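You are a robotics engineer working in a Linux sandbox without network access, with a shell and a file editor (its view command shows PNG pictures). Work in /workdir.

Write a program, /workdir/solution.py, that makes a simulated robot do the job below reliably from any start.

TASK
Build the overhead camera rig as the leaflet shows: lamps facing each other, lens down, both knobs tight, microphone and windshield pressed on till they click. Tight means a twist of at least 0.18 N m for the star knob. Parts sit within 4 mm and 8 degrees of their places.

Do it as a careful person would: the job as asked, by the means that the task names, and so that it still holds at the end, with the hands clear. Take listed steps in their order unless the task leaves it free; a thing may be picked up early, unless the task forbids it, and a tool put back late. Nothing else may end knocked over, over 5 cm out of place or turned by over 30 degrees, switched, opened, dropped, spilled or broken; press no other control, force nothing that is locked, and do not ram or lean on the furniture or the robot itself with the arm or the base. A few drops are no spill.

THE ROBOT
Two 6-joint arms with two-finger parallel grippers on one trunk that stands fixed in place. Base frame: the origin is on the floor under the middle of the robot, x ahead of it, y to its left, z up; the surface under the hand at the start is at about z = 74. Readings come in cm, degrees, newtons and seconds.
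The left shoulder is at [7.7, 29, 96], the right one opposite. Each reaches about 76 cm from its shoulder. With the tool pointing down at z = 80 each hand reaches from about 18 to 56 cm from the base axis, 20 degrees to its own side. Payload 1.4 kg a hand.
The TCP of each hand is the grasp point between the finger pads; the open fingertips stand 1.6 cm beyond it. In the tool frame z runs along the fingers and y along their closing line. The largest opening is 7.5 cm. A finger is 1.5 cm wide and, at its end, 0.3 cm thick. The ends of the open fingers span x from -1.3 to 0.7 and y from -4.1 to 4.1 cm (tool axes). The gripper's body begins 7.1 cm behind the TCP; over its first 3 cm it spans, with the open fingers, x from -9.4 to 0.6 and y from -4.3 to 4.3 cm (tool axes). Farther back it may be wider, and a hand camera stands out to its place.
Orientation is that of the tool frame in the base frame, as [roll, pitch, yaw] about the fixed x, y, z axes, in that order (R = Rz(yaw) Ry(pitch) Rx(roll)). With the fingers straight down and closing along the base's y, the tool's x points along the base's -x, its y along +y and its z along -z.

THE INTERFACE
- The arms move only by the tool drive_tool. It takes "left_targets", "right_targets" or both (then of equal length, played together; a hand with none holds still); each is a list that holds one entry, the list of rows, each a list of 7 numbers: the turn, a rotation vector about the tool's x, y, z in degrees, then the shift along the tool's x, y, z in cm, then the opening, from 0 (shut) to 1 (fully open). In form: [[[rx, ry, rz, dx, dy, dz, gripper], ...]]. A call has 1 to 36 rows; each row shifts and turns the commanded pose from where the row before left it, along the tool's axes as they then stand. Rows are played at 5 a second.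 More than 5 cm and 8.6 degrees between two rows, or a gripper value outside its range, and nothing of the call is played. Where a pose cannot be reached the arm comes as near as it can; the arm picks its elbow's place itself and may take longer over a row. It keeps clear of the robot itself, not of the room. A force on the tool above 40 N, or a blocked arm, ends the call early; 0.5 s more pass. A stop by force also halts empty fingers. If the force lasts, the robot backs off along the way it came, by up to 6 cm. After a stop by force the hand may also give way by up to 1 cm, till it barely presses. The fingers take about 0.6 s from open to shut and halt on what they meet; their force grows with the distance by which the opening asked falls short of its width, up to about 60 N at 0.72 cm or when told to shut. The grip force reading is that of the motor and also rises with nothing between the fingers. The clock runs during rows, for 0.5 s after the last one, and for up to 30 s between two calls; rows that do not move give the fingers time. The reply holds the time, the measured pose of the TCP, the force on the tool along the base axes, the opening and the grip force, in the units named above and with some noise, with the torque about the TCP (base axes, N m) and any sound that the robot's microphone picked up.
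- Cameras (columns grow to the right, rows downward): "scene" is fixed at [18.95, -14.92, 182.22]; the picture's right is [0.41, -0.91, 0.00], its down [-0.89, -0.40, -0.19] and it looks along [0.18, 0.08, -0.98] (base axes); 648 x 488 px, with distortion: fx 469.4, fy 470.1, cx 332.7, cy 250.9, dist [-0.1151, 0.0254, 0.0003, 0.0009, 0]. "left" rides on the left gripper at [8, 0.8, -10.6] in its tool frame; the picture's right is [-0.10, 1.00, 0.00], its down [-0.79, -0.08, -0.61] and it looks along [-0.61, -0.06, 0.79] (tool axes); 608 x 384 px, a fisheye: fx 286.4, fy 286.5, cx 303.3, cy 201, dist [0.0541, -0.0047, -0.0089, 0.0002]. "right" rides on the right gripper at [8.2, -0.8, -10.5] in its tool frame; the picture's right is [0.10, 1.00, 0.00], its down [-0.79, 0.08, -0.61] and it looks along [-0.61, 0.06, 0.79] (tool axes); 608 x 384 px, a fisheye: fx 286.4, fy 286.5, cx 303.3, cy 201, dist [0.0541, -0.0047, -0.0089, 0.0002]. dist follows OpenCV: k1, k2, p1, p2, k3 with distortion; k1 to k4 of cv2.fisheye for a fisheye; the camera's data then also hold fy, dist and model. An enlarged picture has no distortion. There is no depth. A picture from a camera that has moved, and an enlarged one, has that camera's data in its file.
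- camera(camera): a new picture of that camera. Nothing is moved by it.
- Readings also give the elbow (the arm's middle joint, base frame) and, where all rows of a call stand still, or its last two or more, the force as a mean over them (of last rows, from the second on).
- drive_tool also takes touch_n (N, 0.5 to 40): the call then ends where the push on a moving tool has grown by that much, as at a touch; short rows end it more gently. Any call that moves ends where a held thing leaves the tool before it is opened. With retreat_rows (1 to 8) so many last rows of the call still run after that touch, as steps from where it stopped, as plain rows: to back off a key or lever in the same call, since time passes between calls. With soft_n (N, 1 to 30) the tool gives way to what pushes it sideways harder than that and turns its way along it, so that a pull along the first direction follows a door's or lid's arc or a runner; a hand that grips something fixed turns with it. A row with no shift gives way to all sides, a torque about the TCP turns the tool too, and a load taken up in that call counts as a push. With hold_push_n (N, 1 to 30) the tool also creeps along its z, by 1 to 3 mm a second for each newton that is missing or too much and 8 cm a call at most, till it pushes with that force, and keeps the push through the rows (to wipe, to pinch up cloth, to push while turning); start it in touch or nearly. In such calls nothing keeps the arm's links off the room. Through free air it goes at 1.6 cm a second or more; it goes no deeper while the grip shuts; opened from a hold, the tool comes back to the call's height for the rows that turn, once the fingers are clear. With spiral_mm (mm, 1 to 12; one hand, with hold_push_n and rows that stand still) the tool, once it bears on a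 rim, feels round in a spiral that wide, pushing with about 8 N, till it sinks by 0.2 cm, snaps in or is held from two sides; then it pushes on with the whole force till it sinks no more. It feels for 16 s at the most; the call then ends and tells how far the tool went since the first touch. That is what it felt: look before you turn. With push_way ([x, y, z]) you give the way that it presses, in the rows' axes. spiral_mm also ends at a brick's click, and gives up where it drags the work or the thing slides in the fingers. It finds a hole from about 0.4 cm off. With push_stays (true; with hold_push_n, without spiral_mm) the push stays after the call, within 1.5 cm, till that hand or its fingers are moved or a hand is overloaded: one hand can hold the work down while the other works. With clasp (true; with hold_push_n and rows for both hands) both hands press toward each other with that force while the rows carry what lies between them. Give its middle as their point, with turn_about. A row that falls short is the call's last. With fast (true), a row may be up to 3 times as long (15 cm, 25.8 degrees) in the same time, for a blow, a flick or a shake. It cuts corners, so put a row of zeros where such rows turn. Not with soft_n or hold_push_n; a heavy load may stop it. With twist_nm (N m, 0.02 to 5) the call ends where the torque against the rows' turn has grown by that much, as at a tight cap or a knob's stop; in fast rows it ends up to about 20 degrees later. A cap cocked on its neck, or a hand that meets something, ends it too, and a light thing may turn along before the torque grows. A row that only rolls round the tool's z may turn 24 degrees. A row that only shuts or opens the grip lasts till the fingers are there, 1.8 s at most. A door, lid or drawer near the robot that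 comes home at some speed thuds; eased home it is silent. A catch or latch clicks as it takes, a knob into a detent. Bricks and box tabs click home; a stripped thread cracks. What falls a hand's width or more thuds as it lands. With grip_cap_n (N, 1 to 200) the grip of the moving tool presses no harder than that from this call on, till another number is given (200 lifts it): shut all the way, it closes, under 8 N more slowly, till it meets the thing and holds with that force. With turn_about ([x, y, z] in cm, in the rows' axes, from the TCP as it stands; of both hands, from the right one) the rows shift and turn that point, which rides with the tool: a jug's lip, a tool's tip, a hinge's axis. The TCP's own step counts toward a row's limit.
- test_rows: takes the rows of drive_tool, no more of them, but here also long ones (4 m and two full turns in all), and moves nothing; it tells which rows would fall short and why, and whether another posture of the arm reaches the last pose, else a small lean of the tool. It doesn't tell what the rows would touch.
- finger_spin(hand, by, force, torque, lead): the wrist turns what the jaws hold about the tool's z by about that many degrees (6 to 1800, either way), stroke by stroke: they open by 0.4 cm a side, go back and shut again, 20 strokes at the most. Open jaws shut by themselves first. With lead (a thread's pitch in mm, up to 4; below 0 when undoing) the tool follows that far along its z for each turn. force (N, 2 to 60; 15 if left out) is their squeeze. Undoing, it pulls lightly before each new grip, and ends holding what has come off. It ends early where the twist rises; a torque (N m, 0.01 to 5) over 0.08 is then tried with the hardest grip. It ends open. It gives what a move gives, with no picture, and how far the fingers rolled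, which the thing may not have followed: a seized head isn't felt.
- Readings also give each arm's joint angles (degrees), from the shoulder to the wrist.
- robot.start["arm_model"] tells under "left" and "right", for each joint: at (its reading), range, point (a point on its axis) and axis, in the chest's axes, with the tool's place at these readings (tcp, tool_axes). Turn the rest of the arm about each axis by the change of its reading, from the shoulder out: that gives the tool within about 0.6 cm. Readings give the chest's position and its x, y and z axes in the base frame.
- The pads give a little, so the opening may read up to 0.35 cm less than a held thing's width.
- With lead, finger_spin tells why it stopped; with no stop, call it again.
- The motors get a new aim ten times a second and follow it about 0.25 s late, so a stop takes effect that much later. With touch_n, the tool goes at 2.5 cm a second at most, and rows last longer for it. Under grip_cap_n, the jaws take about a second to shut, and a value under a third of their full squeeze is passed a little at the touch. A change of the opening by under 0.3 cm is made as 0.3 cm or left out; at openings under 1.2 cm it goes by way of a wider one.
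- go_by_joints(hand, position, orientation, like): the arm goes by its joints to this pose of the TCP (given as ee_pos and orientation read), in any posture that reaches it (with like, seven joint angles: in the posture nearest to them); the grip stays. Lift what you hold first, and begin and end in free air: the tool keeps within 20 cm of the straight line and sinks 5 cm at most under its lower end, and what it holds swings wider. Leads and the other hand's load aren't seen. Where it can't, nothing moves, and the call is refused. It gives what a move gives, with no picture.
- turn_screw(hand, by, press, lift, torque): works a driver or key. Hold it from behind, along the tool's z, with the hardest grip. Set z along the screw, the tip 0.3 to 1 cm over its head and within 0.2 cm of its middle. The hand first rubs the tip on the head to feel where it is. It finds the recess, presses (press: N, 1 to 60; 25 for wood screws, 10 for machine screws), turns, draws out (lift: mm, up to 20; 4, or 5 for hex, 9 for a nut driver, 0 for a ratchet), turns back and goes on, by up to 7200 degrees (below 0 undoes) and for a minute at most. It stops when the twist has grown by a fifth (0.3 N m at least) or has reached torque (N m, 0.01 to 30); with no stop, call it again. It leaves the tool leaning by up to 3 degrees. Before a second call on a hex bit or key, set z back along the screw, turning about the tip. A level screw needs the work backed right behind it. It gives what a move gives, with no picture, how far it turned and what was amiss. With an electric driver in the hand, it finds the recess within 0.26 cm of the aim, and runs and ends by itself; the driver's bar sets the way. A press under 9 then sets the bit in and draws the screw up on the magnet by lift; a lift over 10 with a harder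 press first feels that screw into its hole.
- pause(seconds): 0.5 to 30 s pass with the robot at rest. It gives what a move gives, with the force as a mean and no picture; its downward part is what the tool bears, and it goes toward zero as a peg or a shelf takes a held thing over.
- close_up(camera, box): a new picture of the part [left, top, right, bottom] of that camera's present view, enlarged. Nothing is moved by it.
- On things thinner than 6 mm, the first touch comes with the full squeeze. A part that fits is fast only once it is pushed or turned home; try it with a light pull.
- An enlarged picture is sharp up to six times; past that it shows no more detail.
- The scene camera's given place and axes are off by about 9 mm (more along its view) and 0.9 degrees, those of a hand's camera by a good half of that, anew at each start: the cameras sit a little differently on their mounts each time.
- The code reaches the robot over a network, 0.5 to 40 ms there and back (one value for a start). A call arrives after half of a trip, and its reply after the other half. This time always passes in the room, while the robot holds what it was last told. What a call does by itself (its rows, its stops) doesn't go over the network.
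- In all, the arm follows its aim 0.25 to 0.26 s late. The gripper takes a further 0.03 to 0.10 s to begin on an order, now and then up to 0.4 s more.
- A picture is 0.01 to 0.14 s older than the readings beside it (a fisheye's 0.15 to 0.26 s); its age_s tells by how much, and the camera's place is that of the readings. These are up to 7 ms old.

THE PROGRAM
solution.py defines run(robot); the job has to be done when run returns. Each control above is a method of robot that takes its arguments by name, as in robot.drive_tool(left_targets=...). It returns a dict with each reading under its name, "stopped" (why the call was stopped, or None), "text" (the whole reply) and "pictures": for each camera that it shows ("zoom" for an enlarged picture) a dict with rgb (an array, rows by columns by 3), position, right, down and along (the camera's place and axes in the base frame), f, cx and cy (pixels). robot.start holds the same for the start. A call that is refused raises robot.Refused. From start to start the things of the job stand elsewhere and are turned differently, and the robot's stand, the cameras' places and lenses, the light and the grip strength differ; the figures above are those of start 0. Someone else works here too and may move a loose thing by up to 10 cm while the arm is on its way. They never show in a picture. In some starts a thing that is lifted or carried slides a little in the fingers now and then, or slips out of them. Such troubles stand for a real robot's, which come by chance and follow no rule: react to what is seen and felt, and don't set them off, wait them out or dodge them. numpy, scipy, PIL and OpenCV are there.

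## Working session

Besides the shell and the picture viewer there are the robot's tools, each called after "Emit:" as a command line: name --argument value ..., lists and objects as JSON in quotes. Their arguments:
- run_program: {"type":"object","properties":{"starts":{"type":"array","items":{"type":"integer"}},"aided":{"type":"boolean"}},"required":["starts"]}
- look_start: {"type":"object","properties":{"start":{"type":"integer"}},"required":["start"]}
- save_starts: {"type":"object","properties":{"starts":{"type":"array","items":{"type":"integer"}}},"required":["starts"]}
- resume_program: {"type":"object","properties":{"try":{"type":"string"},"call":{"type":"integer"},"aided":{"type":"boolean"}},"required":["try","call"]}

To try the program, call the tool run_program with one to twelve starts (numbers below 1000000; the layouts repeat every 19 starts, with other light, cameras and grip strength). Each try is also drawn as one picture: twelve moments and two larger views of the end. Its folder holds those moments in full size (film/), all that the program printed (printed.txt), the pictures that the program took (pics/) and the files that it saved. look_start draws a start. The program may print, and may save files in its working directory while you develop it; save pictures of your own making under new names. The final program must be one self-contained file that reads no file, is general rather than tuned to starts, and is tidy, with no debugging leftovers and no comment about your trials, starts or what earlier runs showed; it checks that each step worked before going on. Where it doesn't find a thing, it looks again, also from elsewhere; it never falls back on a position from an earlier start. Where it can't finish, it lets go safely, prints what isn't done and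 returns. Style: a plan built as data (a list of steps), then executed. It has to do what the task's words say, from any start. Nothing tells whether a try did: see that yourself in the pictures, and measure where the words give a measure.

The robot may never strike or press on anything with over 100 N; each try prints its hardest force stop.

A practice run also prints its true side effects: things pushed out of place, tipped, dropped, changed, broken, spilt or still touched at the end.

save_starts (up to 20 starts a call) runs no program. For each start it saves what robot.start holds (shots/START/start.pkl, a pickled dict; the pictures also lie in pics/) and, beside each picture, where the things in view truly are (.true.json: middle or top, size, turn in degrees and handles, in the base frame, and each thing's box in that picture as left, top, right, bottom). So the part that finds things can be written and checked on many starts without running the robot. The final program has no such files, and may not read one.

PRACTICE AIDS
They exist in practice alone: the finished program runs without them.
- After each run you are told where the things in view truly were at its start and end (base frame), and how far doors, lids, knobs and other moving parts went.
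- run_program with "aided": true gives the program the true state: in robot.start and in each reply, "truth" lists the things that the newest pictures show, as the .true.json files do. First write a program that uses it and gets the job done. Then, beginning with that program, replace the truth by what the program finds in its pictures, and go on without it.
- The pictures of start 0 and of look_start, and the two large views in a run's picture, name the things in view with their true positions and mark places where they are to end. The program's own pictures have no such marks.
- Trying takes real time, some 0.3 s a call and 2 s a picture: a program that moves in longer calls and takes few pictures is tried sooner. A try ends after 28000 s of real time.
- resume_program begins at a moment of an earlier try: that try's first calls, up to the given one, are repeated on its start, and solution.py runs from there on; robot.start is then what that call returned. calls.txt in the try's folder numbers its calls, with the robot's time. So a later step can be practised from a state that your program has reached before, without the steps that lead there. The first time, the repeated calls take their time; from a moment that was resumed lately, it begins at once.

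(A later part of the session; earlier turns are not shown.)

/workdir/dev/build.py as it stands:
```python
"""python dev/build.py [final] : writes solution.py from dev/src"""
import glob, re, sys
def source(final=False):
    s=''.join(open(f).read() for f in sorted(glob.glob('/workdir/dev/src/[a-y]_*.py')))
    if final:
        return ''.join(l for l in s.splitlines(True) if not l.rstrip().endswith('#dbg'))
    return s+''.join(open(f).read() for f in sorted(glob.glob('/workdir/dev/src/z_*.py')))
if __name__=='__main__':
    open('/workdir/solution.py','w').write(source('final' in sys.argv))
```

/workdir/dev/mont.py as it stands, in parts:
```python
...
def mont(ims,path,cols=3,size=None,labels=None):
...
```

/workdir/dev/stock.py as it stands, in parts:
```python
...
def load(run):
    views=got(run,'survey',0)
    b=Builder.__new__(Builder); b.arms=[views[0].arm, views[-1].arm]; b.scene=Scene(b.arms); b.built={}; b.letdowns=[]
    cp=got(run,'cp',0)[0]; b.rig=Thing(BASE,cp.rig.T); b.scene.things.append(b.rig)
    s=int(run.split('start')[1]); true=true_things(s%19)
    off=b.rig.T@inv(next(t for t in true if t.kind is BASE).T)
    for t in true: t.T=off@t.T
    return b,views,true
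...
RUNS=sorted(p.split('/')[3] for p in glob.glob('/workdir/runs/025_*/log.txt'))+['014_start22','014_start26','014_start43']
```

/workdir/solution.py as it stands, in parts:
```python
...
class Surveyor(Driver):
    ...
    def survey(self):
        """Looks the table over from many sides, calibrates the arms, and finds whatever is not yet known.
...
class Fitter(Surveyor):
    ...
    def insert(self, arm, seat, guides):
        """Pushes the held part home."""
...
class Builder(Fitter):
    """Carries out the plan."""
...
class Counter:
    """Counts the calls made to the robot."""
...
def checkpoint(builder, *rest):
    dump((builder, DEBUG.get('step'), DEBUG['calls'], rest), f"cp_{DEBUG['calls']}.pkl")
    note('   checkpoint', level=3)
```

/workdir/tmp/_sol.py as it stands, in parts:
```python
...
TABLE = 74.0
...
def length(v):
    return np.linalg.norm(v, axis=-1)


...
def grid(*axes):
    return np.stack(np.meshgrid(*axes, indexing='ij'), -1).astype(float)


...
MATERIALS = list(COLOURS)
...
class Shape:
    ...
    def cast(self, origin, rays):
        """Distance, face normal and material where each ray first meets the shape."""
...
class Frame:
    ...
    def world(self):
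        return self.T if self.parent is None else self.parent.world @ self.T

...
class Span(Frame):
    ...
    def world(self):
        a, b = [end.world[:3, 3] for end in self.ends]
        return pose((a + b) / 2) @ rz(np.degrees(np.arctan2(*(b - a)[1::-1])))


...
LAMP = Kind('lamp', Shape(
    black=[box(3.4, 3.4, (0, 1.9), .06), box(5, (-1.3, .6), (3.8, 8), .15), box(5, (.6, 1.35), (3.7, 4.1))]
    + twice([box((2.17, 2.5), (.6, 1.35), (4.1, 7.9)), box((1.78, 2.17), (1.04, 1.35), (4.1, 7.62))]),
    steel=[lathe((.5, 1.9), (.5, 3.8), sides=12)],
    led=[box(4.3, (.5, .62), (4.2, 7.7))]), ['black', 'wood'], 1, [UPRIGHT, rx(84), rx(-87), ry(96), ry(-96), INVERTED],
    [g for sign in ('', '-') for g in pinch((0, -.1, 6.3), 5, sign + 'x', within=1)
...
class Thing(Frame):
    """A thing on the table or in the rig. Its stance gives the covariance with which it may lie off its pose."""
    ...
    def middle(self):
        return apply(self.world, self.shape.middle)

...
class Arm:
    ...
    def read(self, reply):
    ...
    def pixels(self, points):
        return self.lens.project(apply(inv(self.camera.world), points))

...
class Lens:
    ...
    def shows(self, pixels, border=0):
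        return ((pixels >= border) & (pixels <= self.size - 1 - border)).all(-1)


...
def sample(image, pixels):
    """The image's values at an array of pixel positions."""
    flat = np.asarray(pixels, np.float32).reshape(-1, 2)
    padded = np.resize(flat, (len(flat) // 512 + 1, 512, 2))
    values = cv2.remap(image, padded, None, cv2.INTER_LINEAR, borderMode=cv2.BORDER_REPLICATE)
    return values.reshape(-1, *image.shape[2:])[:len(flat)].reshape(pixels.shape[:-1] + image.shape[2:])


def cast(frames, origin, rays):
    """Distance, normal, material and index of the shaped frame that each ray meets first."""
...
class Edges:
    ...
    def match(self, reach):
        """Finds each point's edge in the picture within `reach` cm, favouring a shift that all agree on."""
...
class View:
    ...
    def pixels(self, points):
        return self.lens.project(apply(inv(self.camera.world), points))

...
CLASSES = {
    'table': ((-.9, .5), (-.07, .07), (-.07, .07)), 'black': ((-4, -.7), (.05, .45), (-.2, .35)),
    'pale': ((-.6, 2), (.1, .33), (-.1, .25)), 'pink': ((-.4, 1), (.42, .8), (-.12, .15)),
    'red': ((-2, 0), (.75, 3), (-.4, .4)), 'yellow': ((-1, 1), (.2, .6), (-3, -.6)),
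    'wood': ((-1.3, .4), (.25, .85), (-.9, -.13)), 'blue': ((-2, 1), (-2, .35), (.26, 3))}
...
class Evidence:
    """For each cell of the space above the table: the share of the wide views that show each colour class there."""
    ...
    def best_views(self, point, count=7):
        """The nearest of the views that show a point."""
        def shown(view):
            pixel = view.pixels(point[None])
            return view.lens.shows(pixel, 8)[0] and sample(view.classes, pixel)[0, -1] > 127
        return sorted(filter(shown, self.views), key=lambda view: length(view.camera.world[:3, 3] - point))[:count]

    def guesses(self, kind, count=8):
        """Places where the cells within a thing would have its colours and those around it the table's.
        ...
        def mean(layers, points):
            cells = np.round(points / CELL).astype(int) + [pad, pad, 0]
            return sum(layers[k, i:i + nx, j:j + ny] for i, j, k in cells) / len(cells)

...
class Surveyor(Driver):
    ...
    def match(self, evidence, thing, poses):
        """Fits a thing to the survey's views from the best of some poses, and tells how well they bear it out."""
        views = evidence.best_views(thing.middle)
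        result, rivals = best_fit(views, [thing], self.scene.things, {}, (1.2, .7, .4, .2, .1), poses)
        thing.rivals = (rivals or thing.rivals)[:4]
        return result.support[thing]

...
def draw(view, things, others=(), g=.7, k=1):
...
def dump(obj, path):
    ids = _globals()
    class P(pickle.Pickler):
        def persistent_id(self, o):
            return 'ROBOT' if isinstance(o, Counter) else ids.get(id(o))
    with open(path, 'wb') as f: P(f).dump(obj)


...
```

```bash
cd /workdir && cat dev/stock.py dev/mont.py dev/sn.py; ls runs/026_start13/*.pkl runs/026_start15/*.pkl; ls runs/*/survey_*.pkl | wc -l; grep -E "lamp .*score" runs/026_start13/log.txt | head -20; grep -E "(knob|microphone) .*score" runs/026_start15/log.txt | head -20
```

```text
exec(open('/workdir/dev/lib.py').read())
DEBUG['level']=0
def load(run):
    views=got(run,'survey',0)
    b=Builder.__new__(Builder); b.arms=[views[0].arm, views[-1].arm]; b.scene=Scene(b.arms); b.built={}; b.letdowns=[]
    cp=got(run,'cp',0)[0]; b.rig=Thing(BASE,cp.rig.T); b.scene.things.append(b.rig)
    s=int(run.split('start')[1]); true=true_things(s%19)
    off=b.rig.T@inv(next(t for t in true if t.kind is BASE).T)
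    for t in true: t.T=off@t.T
    return b,views,true
def judge(b,true):
    bad=[]
    for t in true:
        if t.kind is BASE: continue
        d=[length(f.middle-t.middle) for f in b.all_of(t.kind)]
        if not d or min(d)>1: bad.append((t.kind.name,t.middle[:2].round(0).tolist(),[f.middle[:2].round(0).tolist() for f in b.all_of(t.kind)]))
    return bad
RUNS=sorted(p.split('/')[3] for p in glob.glob('/workdir/runs/025_*/log.txt'))+['014_start22','014_start26','014_start43']
import pickle, numpy as np, cv2, sys
from PIL import Image, ImageDraw
def load(run):
    import glob
    return pickle.load(open(glob.glob(f'/workdir/runs/{run}*/log.pkl')[0],'rb'))
def gam(a,g): return (255*(a/255.)**g).astype(np.uint8)
def mont(ims,path,cols=3,size=None,labels=None):
    size=size or (max(i.shape[1] for i in ims),max(i.shape[0] for i in ims))
    rows=(len(ims)+cols-1)//cols
    W=Image.new('RGB',(size[0]*cols,size[1]*rows))
    for i,a in enumerate(ims):
        im=Image.fromarray(a); k=min(size[0]/im.width,size[1]/im.height)
        if abs(k-1)>1e-3: im=im.resize((int(im.width*k),int(im.height*k)),Image.LANCZOS)
        if labels: ImageDraw.Draw(im).text((4,4),str(labels[i]),fill=(255,0,255))
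        W.paste(im,(size[0]*(i%cols),size[1]*(i//cols)))
    W.save(path)
"""python dev/sn.py RUN n1 n2 ... [-w width] : stacks the snapshots into tmp/sn.png"""
import sys, glob, cv2, numpy as np
a=sys.argv[1:]; run=a.pop(0); W=1400; cols=1
if '-c' in a: i=a.index('-c'); cols=int(a[i+1]); del a[i:i+2]
if '-w' in a: i=a.index('-w'); W=int(a[i+1]); del a[i:i+2]
ims=[]
for n in a:
    r=run
    if ':' in n: r,n=n.split(':')
    for f in glob.glob(f'/workdir/runs/{r}/s{int(n):04d}_*.jpg'):
        im=cv2.imread(f); w=W//cols; k=min(1.4,w/im.shape[1]); im=cv2.resize(im,None,fx=k,fy=k,interpolation=cv2.INTER_AREA)[:,:w]
        cv2.putText(im,n,(3,14),0,.5,(0,255,255),1); ims.append(im)
w=max(i.shape[1] for i in ims)
rows=[ims[i:i+cols] for i in range(0,len(ims),cols)]
out=[]
for r in rows:
    h=max(i.shape[0] for i in r)
    row=np.hstack([np.pad(i,[(0,h-i.shape[0]),(0,w-i.shape[1]),(0,0)]) for i in r]); out.append(np.pad(row,[(0,0),(0,w*cols-row.shape[1]),(0,0)]))
cv2.imwrite('/workdir/tmp/sn.png',np.vstack(out))
runs/026_start13/cp_111.pkl
runs/026_start13/cp_129.pkl
runs/026_start13/cp_149.pkl
runs/026_start13/cp_166.pkl
runs/026_start13/cp_196.pkl
runs/026_start13/cp_236.pkl
runs/026_start13/cp_279.pkl
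runs/026_start13/cp_318.pkl
runs/026_start13/cp_356.pkl
runs/026_start13/cp_399.pkl
runs/026_start13/cp_443.pkl
runs/026_start13/cp_487.pkl
runs/026_start13/cp_531.pkl
runs/026_start13/cp_59.pkl
runs/026_start13/cp_78.pkl
runs/026_start13/survey_236.pkl
runs/026_start13/survey_274.pkl
runs/026_start13/survey_318.pkl
runs/026_start13/survey_356.pkl
runs/026_start13/survey_394.pkl
runs/026_start13/survey_438.pkl
runs/026_start13/survey_482.pkl
runs/026_start13/survey_526.pkl
runs/026_start13/survey_59.pkl
runs/026_start15/cp_109.pkl
runs/026_start15/cp_153.pkl
runs/026_start15/cp_197.pkl
runs/026_start15/cp_241.pkl
runs/026_start15/cp_285.pkl
runs/026_start15/cp_329.pkl
runs/026_start15/cp_373.pkl
runs/026_start15/cp_60.pkl
runs/026_start15/cp_65.pkl
runs/026_start15/survey_104.pkl
runs/026_start15/survey_148.pkl
runs/026_start15/survey_192.pkl
runs/026_start15/survey_236.pkl
runs/026_start15/survey_280.pkl
runs/026_start15/survey_324.pkl
runs/026_start15/survey_368.pkl
runs/026_start15/survey_60.pkl
51
[59 44s]    lamp [ 60.8 -31.7] score 0.86 support 0.69
[59 44s]    lamp [21.3 12.4] score 0.55 support 0.19
[59 44s]    lamp [22. 12.] score 0.53 support 0.18
[59 44s]    lamp [21.6  7.4] score 0.52 support 0.20
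[59 44s]    lamp [21.  -5.3] score 0.52 support 0.27
[59 44s]    lamp [21.3 12. ] score 0.52 support 0.22
[59 44s]    lamp [20.9 -1.5] score 0.51 support 0.23
[59 44s]    lamp [21.2 16.9] score 0.51 support 0.23
[59 44s]    lamp [21.   1.2] score 0.51 support 0.28
[236 260s]    lamp [21.  21.8] score 0.52 support 0.22
[236 260s]    lamp [21.3 15.4] score 0.52 support 0.21
[236 260s]    lamp [21.2  4.6] score 0.51 support 0.18
[236 260s]    lamp [21.1 16. ] score 0.51 support 0.22
[236 260s]    lamp [21.4 26.7] score 0.50 support 0.24
[236 260s]    lamp [21.1  4.5] score 0.50 support 0.21
[236 260s]    lamp [21.1 -2.8] score 0.49 support 0.19
[236 260s]    lamp [21.5 33.7] score 0.49 support 0.26
[274 320s]    lamp [20.8 -2.5] score 0.54 support 0.28
[274 320s]    lamp [21.2 15.4] score 0.54 support 0.34
[274 320s]    lamp [21. -4.] score 0.53 support 0.22
[60 44s]    star knob [ 23.2 -27.2] score 0.71 support 0.56
[60 44s]    star knob [25.5 35.4] score 0.66 support 0.70
[60 44s]    star knob [ 23.2 -27.2] score 0.71 support 0.56
[60 44s]    microphone [56.  8.] score 0.51 support 0.17
[60 44s]    microphone [62.4  7.7] score 0.48 support 0.33
[60 44s]    microphone [ 21.2 -57.1] score 0.47 support 0.24
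[60 44s]    microphone [ 54.3 -57.2] score 0.47 support 0.22
[60 44s]    microphone [ 63.1 -56.9] score 0.47 support 0.25
[60 44s]    microphone [ 21.6 -28. ] score 0.47 support 0.32
[60 44s]    microphone [ 77.3 -56.4] score 0.47 support 0.25
[60 44s]    microphone [ 35.  -57.6] score 0.46 support 0.28
[104 125s]    microphone [55.4  9.4] score 0.54 support 0.12
[104 125s]    microphone [ 21.7 -30.3] score 0.53 support 0.21
[104 125s]    microphone [63.   5.4] score 0.46 support 0.29
[104 125s]    microphone [ 49.4 -57.3] score 0.46 support 0.28
[104 125s]    microphone [ 73.9 -56.7] score 0.46 support 0.24
[104 125s]    microphone [ 53.1 -57.1] score 0.46 support 0.31
[104 125s]    microphone [ 47.8 -57.4] score 0.46 support 0.30
[104 125s]    microphone [ 54.9 -56.5] score 0.46 support 0.29
[148 190s]    microphone [56.2 10.8] score 0.57 support 0.10
```

```bash
cd /workdir && export OMP_NUM_THREADS=1 && cat > tmp/t1.py <<'EOF'
exec(open('/workdir/dev/stock.py').read().split('RUNS=')[0])
b,views,true=load('026_start13')
ev=Evidence(views)
lamp=[t for t in true if t.kind is LAMP and t.middle[1]>0][0]
ims=[]
for v in ev.best_views(lamp.middle,6):
    p=v.pixels(lamp.middle).astype(int); 
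    im=draw(v,[lamp]); pad=np.pad(im,[(70,70),(70,70),(0,0)]); ims.append(pad[p[1]:p[1]+140,p[0]:p[0]+140])
    pal=np.array([(0,255,0),(0,0,0),(255,255,255),(255,150,150),(255,0,0),(255,255,0),(150,90,30),(0,0,255)],np.uint8)
    c=v.classes[...,:-1]>0; cl=np.where(c.any(-1)[...,None],pal[c.argmax(-1)],128).astype(np.uint8); pad=np.pad(cl,[(70,70),(70,70),(0,0)]); ims.append(pad[p[1]:p[1]+140,p[0]:p[0]+140])
    print(length(v.camera.world[:3,3]-lamp.middle))
mont(ims,'/workdir/tmp/a.png',cols=6,size=(210,210))
print(lamp.middle, b.match(ev,Thing(LAMP,lamp.T,None,on_table),[lamp.T]))
for sc,poses in ev.guesses(LAMP,40):
    if poses[0][1,3]>35 and poses[0][0,3]>40: print(sc,poses[0][:2,3])
EOF
python tmp/t1.py
```

```text
43.96634991134388
48.02133419013563
48.738001119942126
54.024990739336005
54.63140181660528
55.1246647737761
[56.26 39.07 78.  ] 0.8335896717885445
```

View /workdir/tmp/a.png

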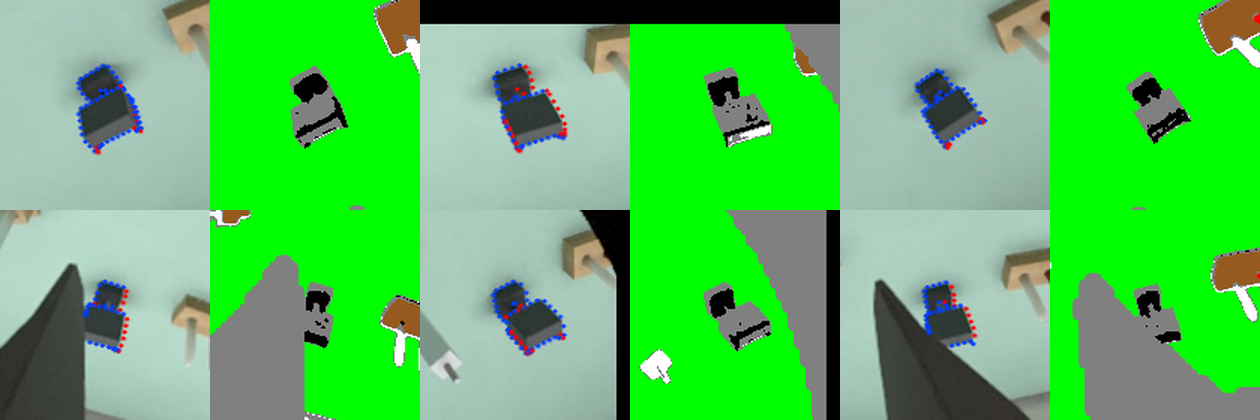

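```bash
cd /workdir && python - <<'EOF'
import sys; sys.path.insert(0,'dev')
from build import source
s=source()
s+='''

def run(robot):
    b = Builder(Counter(robot))
    b.take_stock = lambda e: None
    globals()['Evidence'] = lambda v: None
    b.survey(); del b.take_stock
    checkpoint(b)
'''
open('solution.py','w').write(s)
EOF
```

```text
(no output)
```

Emit:
run_program --starts '[12,14,16,17,52,54,55,56]'

```text
start 12: the program ran to its end; ended at 45 s after 59 calls; force stops 0; side effects: none; picture: runs/027_start12/film.png
truly, at the start (base frame, cm): square post middle [44.1, 19.6, 83.0], turned -68.0 degrees; video lamp middle [30.2, 7.2, 78.0], turned -55.0 degrees; orange filter middle [50.9, -42.6, 77.5], turned -101.0 degrees; square post middle [46.6, 13.5, 83.0], turned -68.0 degrees; video lamp middle [34.7, -51.0, 78.0], turned -58.0 degrees; blue filter middle [52.2, -36.1, 77.5], turned -101.0 degrees; cross bar middle [27.5, -18.9, 74.5], turned -88.0 degrees; camera cradle middle [41.0, -37.4, 75.2], turned 71.0 degrees; little camera middle [50.5, 27.6, 75.9], turned -91.0 degrees; star knob middle [31.8, 14.4, 75.0], turned 105.0 degrees; star knob middle [32.3, 21.8, 75.0], turned 130.0 degrees; microphone middle [27.6, -41.6, 75.1], turned -166.0 degrees; windshield middle [63.5, -25.5, 75.5], turned -113.0 degrees; rig base middle [46.5, -11.0, 76.7], turned -90.0 degrees; post block middle [45.3, 16.6, 75.4], turned -68.0 degrees; filter block middle [51.7, -39.4, 75.1], turned -101.0 degrees
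truly, at the end (base frame, cm): square post middle [44.1, 19.6, 83.0], turned -68.0 degrees; video lamp middle [30.2, 7.2, 78.0], turned -55.0 degrees; orange filter middle [50.9, -42.6, 77.5], turned -101.0 degrees; square post middle [46.6, 13.5, 83.0], turned -68.0 degrees; video lamp middle [34.7, -51.0, 78.0], turned -58.0 degrees; blue filter middle [52.2, -36.1, 77.5], turned -101.0 degrees; cross bar middle [27.5, -18.9, 74.5], turned -88.0 degrees; camera cradle middle [41.0, -37.4, 75.2], turned 71.0 degrees; little camera middle [50.5, 27.6, 75.9], turned -91.0 degrees; star knob middle [31.8, 14.4, 75.0], turned 105.0 degrees; star knob middle [32.3, 21.8, 75.0], turned 130.0 degrees; microphone middle [27.6, -41.6, 75.1], turned -166.0 degrees; windshield middle [63.5, -25.5, 75.5], turned -113.0 degrees; white candle middle [53.0, 45.8, 78.7], turned -90.0 degrees; filter block middle [51.7, -39.4, 75.1], turned -101.0 degrees; post block middle [45.3, 16.6, 75.4], turned -68.0 degrees

start 14: the program ran to its end; ended at 44 s after 59 calls; force stops 0; side effects: none; picture: runs/027_start14/film.png
truly, at the start (base frame, cm): square post middle [59.6, 18.1, 83.0], turned -104.0 degrees; video lamp middle [35.4, 10.6, 78.0], turned -110.0 degrees; orange filter middle [59.4, -36.8, 77.5], turned -91.0 degrees; square post middle [58.1, 11.7, 83.0], turned -104.0 degrees; video lamp middle [32.2, -32.8, 78.0], turned 35.0 degrees; blue filter middle [59.6, -30.2, 77.5], turned -91.0 degrees; cross bar middle [25.2, -4.9, 74.5], turned -95.0 degrees; camera cradle middle [34.7, -53.2, 75.2], turned 127.0 degrees; little camera middle [42.9, 27.0, 75.9], turned 174.0 degrees; star knob middle [28.8, 18.1, 75.0], turned 5.0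 degrees; star knob middle [63.6, 26.8, 75.0], turned 104.0 degrees; microphone middle [48.8, -33.1, 75.1], turned -155.0 degrees; windshield middle [32.8, -40.6, 75.5], turned -85.0 degrees; rig base middle [41.5, -11.0, 76.7], turned -90.0 degrees; post block middle [58.9, 14.9, 75.4], turned -104.0 degrees; filter block middle [59.6, -33.5, 75.1], turned -91.0 degrees
truly, at the end (base frame, cm): square post middle [59.6, 18.1, 83.0], turned -104.0 degrees; video lamp middle [35.4, 10.6, 78.0], turned -110.0 degrees; orange filter middle [59.4, -36.8, 77.5], turned -91.0 degrees; square post middle [58.1, 11.7, 83.0], turned -104.0 degrees; video lamp middle [32.2, -32.8, 78.0], turned 35.0 degrees; blue filter middle [59.6, -30.2, 77.5], turned -91.0 degrees; cross bar middle [25.2, -4.9, 74.5], turned -95.0 degrees; camera cradle middle [34.7, -53.2, 75.2], turned 127.0 degrees; little camera middle [42.9, 27.0, 75.9], turned 174.0 degrees; star knob middle [28.8, 18.1, 75.0], turned 5.0 degrees; star knob middle [63.6, 26.8, 75.0], turned 104.0 degrees; microphone middle [48.8, -33.1, 75.1], turned -155.0 degrees; windshield middle [32.8, -40.6, 75.5], turned -85.0 degrees; white candle middle [48.0, 45.8, 78.7], turned -90.0 degrees; red candle middle [48.0, 49.4, 78.7], turned -90.0 degrees; red candle middle [48.0, 53.0, 78.7], turned -90.0 degrees

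start 16: the program ran to its end; ended at 44 s after 60 calls; force stops 0; side effects: none; picture: runs/027_start16/film.png
truly, at the start (base frame, cm): square post middle [59.2, 27.8, 83.0], turned -98.0 degrees; video lamp middle [50.0, 15.5, 78.0], turned -85.0 degrees; orange filter middle [54.9, -36.4, 77.5], turned -113.0 degrees; square post middle [58.4, 21.3, 83.0], turned -98.0 degrees; video lamp middle [51.7, -49.3, 78.0], turned -143.0 degrees; blue filter middle [57.5, -30.4, 77.5], turned -113.0 degrees; cross bar middle [30.7, -6.6, 74.5], turned 90.0 degrees; camera cradle middle [37.8, -30.4, 75.2], turned -28.0 degrees; little camera middle [51.0, 35.5, 75.9], turned 148.0 degrees; star knob middle [60.2, -8.2, 75.0], turned -133.0 degrees; star knob middle [41.9, 18.2, 75.0], turned 12.0 degrees; microphone middle [38.2, -42.4, 75.1], turned -152.0 degrees; windshield middle [39.3, -51.1, 75.5], turned -148.0 degrees; white candle middle [53.0, 50.8, 78.7], turned -90.0 degrees; cork candle holder middle [35.0, 66.5, 75.4], turned -90.0 degrees; red candle middle [53.0, 54.4, 78.7], turned -90.0 degrees
truly, at the end (base frame, cm): square post middle [59.2, 27.8, 83.0], turned -98.0 degrees; video lamp middle [50.0, 15.5, 78.0], turned -85.0 degrees; orange filter middle [54.9, -36.4, 77.5], turned -113.0 degrees; square post middle [58.4, 21.3, 83.0], turned -98.0 degrees; video lamp middle [51.7, -49.3, 78.0], turned -143.0 degrees; blue filter middle [57.5, -30.4, 77.5], turned -113.0 degrees; cross bar middle [30.7, -6.6, 74.5], turned 90.0 degrees; camera cradle middle [37.8, -30.4, 75.2], turned -28.0 degrees; little camera middle [51.0, 35.5, 75.9], turned 148.0 degrees; star knob middle [60.2, -8.2, 75.0], turned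 -133.0 degrees; star knob middle [41.9, 18.2, 75.0], turned 12.0 degrees; microphone middle [38.2, -42.4, 75.1], turned -152.0 degrees; windshield middle [39.3, -51.1, 75.5], turned -148.0 degrees; white candle middle [53.0, 50.8, 78.7], turned -90.0 degrees; filter block middle [56.3, -33.5, 75.1], turned -113.0 degrees; red candle middle [53.0, 54.4, 78.7], turned -90.0 degrees

start 17: the program ran to its end; ended at 45 s after 59 calls; force stops 0; side effects: none; picture: runs/027_start17/film.png
truly, at the start (base frame, cm): square post middle [55.5, 22.9, 83.0], turned -117.0 degrees; video lamp middle [38.1, 19.9, 78.0], turned -24.0 degrees; orange filter middle [55.5, -33.3, 77.5], turned -86.0 degrees; square post middle [52.5, 17.0, 83.0], turned -117.0 degrees; video lamp middle [77.3, -28.5, 78.0], turned -99.0 degrees; blue filter middle [55.0, -26.7, 77.5], turned -86.0 degrees; cross bar middle [35.5, -15.9, 74.5], turned 79.0 degrees; camera cradle middle [37.0, -39.3, 75.2], turned 32.0 degrees; little camera middle [60.2, 33.2, 75.9], turned -16.0 degrees; star knob middle [38.2, 11.8, 75.0], turned 101.0 degrees; star knob middle [66.0, -5.7, 75.0], turned -80.0 degrees; microphone middle [46.0, -31.8, 75.1], turned -40.0 degrees; windshield middle [66.2, -21.0, 75.5], turned -49.0 degrees; cork candle holder middle [40.0, 66.5, 75.4], turned -90.0 degrees; rig base middle [51.5, -6.0, 76.7], turned -90.0 degrees; cork candle holder middle [48.0, 66.5, 75.4], turned -90.0 degrees
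truly, at the end (base frame, cm): square post middle [55.5, 22.9, 83.0], turned -117.0 degrees; video lamp middle [38.1, 19.9, 78.0], turned -24.0 degrees; orange filter middle [55.5, -33.3, 77.5], turned -86.0 degrees; square post middle [52.5, 17.0, 83.0], turned -117.0 degrees; video lamp middle [77.3, -28.5, 78.0], turned -99.0 degrees; blue filter middle [55.0, -26.7, 77.5], turned -86.0 degrees; cross bar middle [35.5, -15.9, 74.5], turned 79.0 degrees; camera cradle middle [37.0, -39.3, 75.2], turned 32.0 degrees; little camera middle [60.2, 33.2, 75.9], turned -16.0 degrees; star knob middle [38.2, 11.8, 75.0], turned 101.0 degrees; star knob middle [66.0, -5.7, 75.0], turned -80.0 degrees; microphone middle [46.0, -31.8, 75.1], turned -40.0 degrees; windshield middle [66.2, -21.0, 75.5], turned -49.0 degrees; filter block middle [55.4, -30.0, 75.1], turned -86.0 degrees; post block middle [54.0, 19.9, 75.4], turned -117.0 degrees; white candle middle [58.0, 50.8, 78.7], turned -90.0 degrees

start 52: the program ran to its end; ended at 44 s after 59 calls; force stops 0; side effects: none; picture: runs/027_start52/film.png
truly, at the start (base frame, cm): square post middle [59.6, 18.1, 83.0], turned -104.0 degrees; video lamp middle [35.4, 10.6, 78.0], turned -110.0 degrees; orange filter middle [59.4, -36.8, 77.5], turned -91.0 degrees; square post middle [58.1, 11.7, 83.0], turned -104.0 degrees; video lamp middle [32.2, -32.8, 78.0], turned 35.0 degrees; blue filter middle [59.6, -30.2, 77.5], turned -91.0 degrees; cross bar middle [25.2, -4.9, 74.5], turned -95.0 degrees; camera cradle middle [34.7, -53.2, 75.2], turned 127.0 degrees; little camera middle [42.9, 27.0, 75.9], turned 174.0 degrees; star knob middle [28.8, 18.1, 75.0], turned 5.0 degrees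; star knob middle [63.6, 26.8, 75.0], turned 104.0 degrees; microphone middle [48.8, -33.1, 75.1], turned -155.0 degrees; windshield middle [32.8, -40.6, 75.5], turned -85.0 degrees; rig base middle [41.5, -11.0, 76.7], turned -90.0 degrees; post block middle [58.9, 14.9, 75.4], turned -104.0 degrees; white candle middle [48.0, 45.8, 78.7], turned -90.0 degrees
truly, at the end (base frame, cm): square post middle [59.6, 18.1, 83.0], turned -104.0 degrees; video lamp middle [35.4, 10.6, 78.0], turned -110.0 degrees; orange filter middle [59.4, -36.8, 77.5], turned -91.0 degrees; square post middle [58.1, 11.7, 83.0], turned -104.0 degrees; video lamp middle [32.2, -32.8, 78.0], turned 35.0 degrees; blue filter middle [59.6, -30.2, 77.5], turned -91.0 degrees; cross bar middle [25.2, -4.9, 74.5], turned -95.0 degrees; camera cradle middle [34.7, -53.2, 75.2], turned 127.0 degrees; little camera middle [42.9, 27.0, 75.9], turned 174.0 degrees; star knob middle [28.8, 18.1, 75.0], turned 5.0 degrees; star knob middle [63.6, 26.8, 75.0], turned 104.0 degrees; microphone middle [48.8, -33.1, 75.1], turned -155.0 degrees; windshield middle [32.8, -40.6, 75.5], turned -85.0 degrees; white candle middle [48.0, 45.8, 78.7], turned -90.0 degrees; red candle middle [48.0, 49.4, 78.7], turned -90.0 degrees; red candle middle [48.0, 53.0, 78.7], turned -90.0 degrees

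start 54: the program ran to its end; ended at 44 s after 60 calls; force stops 0; side effects: none; picture: runs/027_start54/film.png
truly, at the start (base frame, cm): square post middle [59.2, 27.8, 83.0], turned -98.0 degrees; video lamp middle [50.0, 15.4, 78.0], turned -85.0 degrees; orange filter middle [54.9, -36.5, 77.5], turned -113.0 degrees; square post middle [58.4, 21.3, 83.0], turned -98.0 degrees; video lamp middle [51.7, -49.3, 78.0], turned -143.0 degrees; blue filter middle [57.5, -30.4, 77.5], turned -113.0 degrees; cross bar middle [30.7, -6.6, 74.5], turned 90.0 degrees; camera cradle middle [37.8, -30.4, 75.2], turned -28.0 degrees; little camera middle [51.0, 35.5, 75.9], turned 148.0 degrees; star knob middle [60.2, -8.2, 75.0], turned -133.0 degrees; star knob middle [41.9, 18.2, 75.0], turned 11.0 degrees; microphone middle [38.2, -42.4, 75.1], turned -152.0 degrees; windshield middle [39.3, -51.2, 75.5], turned -148.0 degrees; cork candle holder middle [35.0, 66.5, 75.4], turned -90.0 degrees; white candle middle [53.0, 50.8, 78.7], turned -90.0 degrees; red candle middle [53.0, 54.4, 78.7], turned -90.0 degrees
truly, at the end (base frame, cm): square post middle [59.2, 27.8, 83.0], turned -98.0 degrees; video lamp middle [50.0, 15.4, 78.0], turned -85.0 degrees; orange filter middle [54.9, -36.5, 77.5], turned -113.0 degrees; square post middle [58.4, 21.3, 83.0], turned -98.0 degrees; video lamp middle [51.7, -49.3, 78.0], turned -143.0 degrees; blue filter middle [57.5, -30.4, 77.5], turned -113.0 degrees; cross bar middle [30.7, -6.6, 74.5], turned 90.0 degrees; camera cradle middle [37.8, -30.4, 75.2], turned -28.0 degrees; little camera middle [51.0, 35.5, 75.9], turned 148.0 degrees; star knob middle [60.2, -8.2, 75.0], turned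 -133.0 degrees; star knob middle [41.9, 18.2, 75.0], turned 11.0 degrees; microphone middle [38.2, -42.4, 75.1], turned -152.0 degrees; windshield middle [39.3, -51.2, 75.5], turned -148.0 degrees; white candle middle [53.0, 50.8, 78.7], turned -90.0 degrees; filter block middle [56.3, -33.5, 75.1], turned -113.0 degrees; red candle middle [53.0, 54.4, 78.7], turned -90.0 degrees

start 55: the program ran to its end; ended at 43 s after 59 calls; force stops 0; side effects: none; picture: runs/027_start55/film.png
truly, at the start (base frame, cm): square post middle [55.5, 22.8, 83.0], turned -117.0 degrees; video lamp middle [38.1, 19.9, 78.0], turned -24.0 degrees; orange filter middle [55.5, -33.3, 77.5], turned -86.0 degrees; square post middle [52.5, 17.0, 83.0], turned -117.0 degrees; video lamp middle [77.3, -28.6, 78.0], turned -99.0 degrees; blue filter middle [55.0, -26.8, 77.5], turned -86.0 degrees; cross bar middle [35.5, -15.9, 74.5], turned 79.0 degrees; camera cradle middle [37.0, -39.3, 75.2], turned 32.0 degrees; little camera middle [60.2, 33.2, 75.9], turned -16.0 degrees; star knob middle [38.2, 11.8, 75.0], turned 101.0 degrees; star knob middle [66.0, -5.7, 75.0], turned -80.0 degrees; microphone middle [46.0, -31.8, 75.1], turned -40.0 degrees; windshield middle [66.2, -21.1, 75.5], turned -49.0 degrees; post block middle [54.0, 19.9, 75.4], turned -117.0 degrees; filter block middle [55.4, -30.0, 75.1], turned -86.0 degrees; rig base middle [51.5, -6.0, 76.7], turned -90.0 degrees
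truly, at the end (base frame, cm): square post middle [55.5, 22.8, 83.0], turned -117.0 degrees; video lamp middle [38.1, 19.9, 78.0], turned -24.0 degrees; orange filter middle [55.5, -33.3, 77.5], turned -86.0 degrees; square post middle [52.5, 17.0, 83.0], turned -117.0 degrees; video lamp middle [77.3, -28.6, 78.0], turned -99.0 degrees; blue filter middle [55.0, -26.8, 77.5], turned -86.0 degrees; cross bar middle [35.5, -15.9, 74.5], turned 79.0 degrees; camera cradle middle [37.0, -39.3, 75.2], turned 32.0 degrees; little camera middle [60.2, 33.2, 75.9], turned -16.0 degrees; star knob middle [38.2, 11.8, 75.0], turned 101.0 degrees; star knob middle [66.0, -5.7, 75.0], turned -80.0 degrees; microphone middle [46.0, -31.8, 75.1], turned -40.0 degrees; windshield middle [66.2, -21.1, 75.5], turned -49.0 degrees; filter block middle [55.4, -30.0, 75.1], turned -86.0 degrees; post block middle [54.0, 19.9, 75.4], turned -117.0 degrees; white candle middle [58.0, 50.8, 78.7], turned -90.0 degrees

start 56: the program ran to its end; ended at 43 s after 58 calls; force stops 0; side effects: none; picture: runs/027_start56/film.png
truly, at the start (base frame, cm): square post middle [54.6, 17.7, 83.0], turned -70.0 degrees; video lamp middle [36.4, 17.4, 78.0], turned -2.0 degrees; orange filter middle [54.4, -38.8, 77.5], turned -101.0 degrees; square post middle [56.8, 11.5, 83.0], turned -70.0 degrees; video lamp middle [71.3, -18.3, 78.0], turned -33.0 degrees; blue filter middle [55.7, -32.3, 77.5], turned -101.0 degrees; cross bar middle [42.3, -4.6, 74.5], turned -93.0 degrees; camera cradle middle [51.7, -47.7, 75.2], turned -84.0 degrees; little camera middle [53.0, 34.2, 75.9], turned -77.0 degrees; star knob middle [47.7, 24.9, 75.0], turned 85.0 degrees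; star knob middle [47.3, 19.4, 75.0], turned -96.0 degrees; microphone middle [43.2, -34.6, 75.1], turned -78.0 degrees; windshield middle [70.4, -28.8, 75.5], turned -34.0 degrees; post block middle [55.7, 14.6, 75.4], turned -70.0 degrees; filter block middle [55.2, -35.6, 75.1], turned -101.0 degrees
truly, at the end (base frame, cm): square post middle [54.6, 17.7, 83.0], turned -70.0 degrees; video lamp middle [36.4, 17.4, 78.0], turned -2.0 degrees; orange filter middle [54.4, -38.8, 77.5], turned -101.0 degrees; square post middle [56.8, 11.5, 83.0], turned -70.0 degrees; video lamp middle [71.3, -18.3, 78.0], turned -33.0 degrees; blue filter middle [55.7, -32.3, 77.5], turned -101.0 degrees; cross bar middle [42.3, -4.6, 74.5], turned -93.0 degrees; camera cradle middle [51.7, -47.7, 75.2], turned -84.0 degrees; little camera middle [53.0, 34.2, 75.9], turned -77.0 degrees; star knob middle [47.7, 24.9, 75.0], turned 85.0 degrees; star knob middle [47.3, 19.4, 75.0], turned -96.0 degrees; microphone middle [43.2, -34.6, 75.1], turned -78.0 degrees; windshield middle [70.4, -28.8, 75.5], turned -34.0 degrees; filter block middle [55.2, -35.6, 75.1], turned -101.0 degrees; post block middle [55.7, 14.6, 75.4], turned -70.0 degrees; white candle middle [63.0, 45.8, 78.7], turned -90.0 degrees
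```

```bash
cd /workdir && export OMP_NUM_THREADS=1 && sed -i "s|^RUNS=.*|RUNS=sorted(p.split('/')[3] for p in glob.glob('/workdir/runs/02[567]_*/log.txt'))+['014_start22','014_start26','014_start43']|" dev/stock.py && cat > tmp/t2.py <<'EOF'
exec(open('/workdir/dev/stock.py').read())
from collections import defaultdict
D=defaultdict(list)
for run in RUNS:
    b,views,true=load(run)
    for v in views:
        seen=v.classes[...,-1]>0
        rgb = cv2.GaussianBlur(v.rgb, (0, 0), .7) + 8
        F = np.log(np.dstack([rgb.mean(2), rgb[..., 0] / rgb[..., 1], rgb[..., 2] / rgb[..., 1]]))
        spots = v.pixels(grid(np.arange(28, 62), np.arange(-50, 50), [TABLE]).reshape(-1, 3))
        spots = spots[v.lens.shows(spots) & (sample(seen.astype(np.float32), spots) > .5)]
        tints = sample(F, spots); like = length(tints[::10, None, 1:] - tints[:, 1:]) < .05
        ref=np.median(tints[like[like.sum(1).argmax()]], axis=0); F-=ref
        px=grid(np.arange(0,384,2),np.arange(0,608,2))[...,::-1]; C=v.camera.world
        rays=v.lens.rays(px.reshape(-1,2))@C[:3,:3].T
        d,n,m,i=cast(true,C[:3,3],rays)
        lab=np.where(i>=0,i*20+m,-1).reshape(px.shape[:2])
        core=(ndimage.maximum_filter(lab,3)==ndimage.minimum_filter(lab,3))&seen[::2,::2]
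        f=F[::2,::2]
        for l in np.unique(lab[core]):
            if l>=0: D[true[l//20].kind.name,MATERIALS[l%20]].append(f[core&(lab==l)][::3])
        P=C[:3,3]+rays*(TABLE-C[2,3])/np.minimum(rays[:,2:],-.01); P=(P-b.rig.T[:3,3]).reshape(*lab.shape,3)
        near=ndimage.binary_dilation(lab>=0,iterations=5)&~ndimage.binary_dilation(lab>=0,iterations=2)&core&(P[...,0]>-20)&(P[...,0]<16)&(abs(P[...,1])<40)
        D['table','near'].append(f[near][::10])
pickle.dump(dict(D),open('tmp/cols.pkl','wb'))
for k in sorted(D):
    a=np.vstack(D[k]); 
    if len(a)<200: continue
    sh={c:np.mean([((a>=np.array(r)[:,0])&(a<=np.array(r)[:,1])).all(1)]) for c,r in CLASSES.items()}
    print(f'{k[0]:14s}{k[1]:7s}',*[np.percentile(a[:,j],[2,10,50,90,98]) for j in range(3)],{c:round(s,2) for c,s in sh.items() if s>.03})
EOF
python tmp/t2.py 2>&1 | sed 's/np.float64//g'
```

```text
base          black   [-2.78 -2.36 -1.74 -1.03 -0.8 ] [0.09 0.14 0.22 0.3  0.34] [0.01 0.05 0.11 0.15 0.19] {'black': (0.99)}
base          pink    [-0.12 -0.03  0.07  0.19  0.25] [0.57 0.58 0.61 0.66 0.67] [-0.    0.01  0.02  0.03  0.03] {'pink': (1.0)}
base          plate   [-1.31 -0.77 -0.52 -0.39 -0.3 ] [0.06 0.17 0.2  0.22 0.23] [0.05 0.12 0.14 0.15 0.16] {'black': (0.13), 'pale': (0.71)}
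base          steel   [-1.18 -1.02 -0.45  0.23  0.46] [0.16 0.18 0.21 0.25 0.28] [0.07 0.09 0.11 0.13 0.15] {'black': (0.34), 'pale': (0.59)}
blue filter   blue    [-1.18 -1.06 -0.89 -0.69 -0.54] [-0.38 -0.34 -0.26  0.1   0.24] [0.34 0.43 0.54 0.61 0.64] {'blue': (0.99)}
camera        screen  [-1.78 -1.62 -0.78 -0.53 -0.42] [0.16 0.19 0.22 0.24 0.26] [0.09 0.11 0.14 0.18 0.22] {'black': (0.63), 'pale': (0.21)}
camera        white   [-0.69 -0.5  -0.29  0.12  0.38] [0.05 0.07 0.12 0.21 0.23] [-0.05 -0.03 -0.01  0.06  0.09] {'table': (0.1), 'pale': (0.6)}
cradle        red     [-1.67 -1.4  -0.97 -0.64 -0.48] [0.83 0.96 1.22 1.52 1.8 ] [-0.08 -0.04  0.02  0.08  0.1 ] {'red': (0.99)}
cross bar     steel   [-0.47 -0.25  0.2   0.5   0.58] [0.09 0.18 0.21 0.23 0.25] [0.04 0.07 0.11 0.13 0.13] {'pale': (0.98)}
filter block  wood    [-1.14 -1.03 -0.69 -0.43 -0.3 ] [0.34 0.4  0.45 0.48 0.5 ] [-0.48 -0.44 -0.33 -0.24 -0.19] {'wood': (0.99)}
lamp          black   [-2.05 -1.83 -1.46 -0.81 -0.65] [-0.05  0.03  0.15  0.23  0.25] [-0.05 -0.01  0.07  0.14  0.16] {'black': (0.81)}
lamp          led     [-1.2  -0.99 -0.7  -0.39 -0.27] [0.2  0.22 0.26 0.3  0.33] [-0.4  -0.36 -0.3  -0.24 -0.2 ] {'wood': (0.67)}
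microphone    black   [-1.56 -0.94 -0.54 -0.15 -0.01] [-0.02 -0.    0.12  0.3   0.38] [-0.46 -0.22  0.01  0.1   0.12] {'table': (0.36), 'black': (0.2), 'pale': (0.19), 'wood': (0.1)}
microphone    grey    [-2.18 -1.87 -1.54 -1.13 -0.17] [0.02 0.06 0.15 0.21 0.23] [-0.02  0.01  0.08  0.12  0.14] {'table': (0.04), 'black': (0.92)}
orange filter orange  [-1.13 -1.   -0.81 -0.62 -0.49] [0.49 0.57 0.63 0.68 0.71] [-0.98 -0.81 -0.61 -0.47 -0.34] {'wood': (0.95)}
post          steel   [-0.62 -0.49 -0.29 -0.1   0.27] [-0.02  0.    0.06  0.21  0.29] [-0.12 -0.05 -0.    0.04  0.13] {'table': (0.57), 'pale': (0.28)}
post block    wood    [-1.07 -0.93 -0.52 -0.21 -0.07] [0.34 0.37 0.42 0.46 0.53] [-0.5  -0.43 -0.29 -0.21 -0.18] {'wood': (1.0)}
star knob     black   [-1.84 -1.52 -0.9  -0.7  -0.61] [-0.03  0.08  0.2   0.23  0.24] [-0.01  0.06  0.12  0.15  0.16] {'black': (0.83)}
table         near    [-0.45 -0.27 -0.07  0.11  0.21] [-0.03 -0.02 -0.    0.01  0.02] [-0.03 -0.02 -0.    0.01  0.02] {'table': (1.0)}
windshield    yellow  [-0.92 -0.68 -0.3  -0.09  0.01] [0.33 0.36 0.39 0.42 0.43] [-1.22 -1.17 -1.11 -0.99 -0.85] {'yellow': (0.99), 'wood': (0.03)}
```

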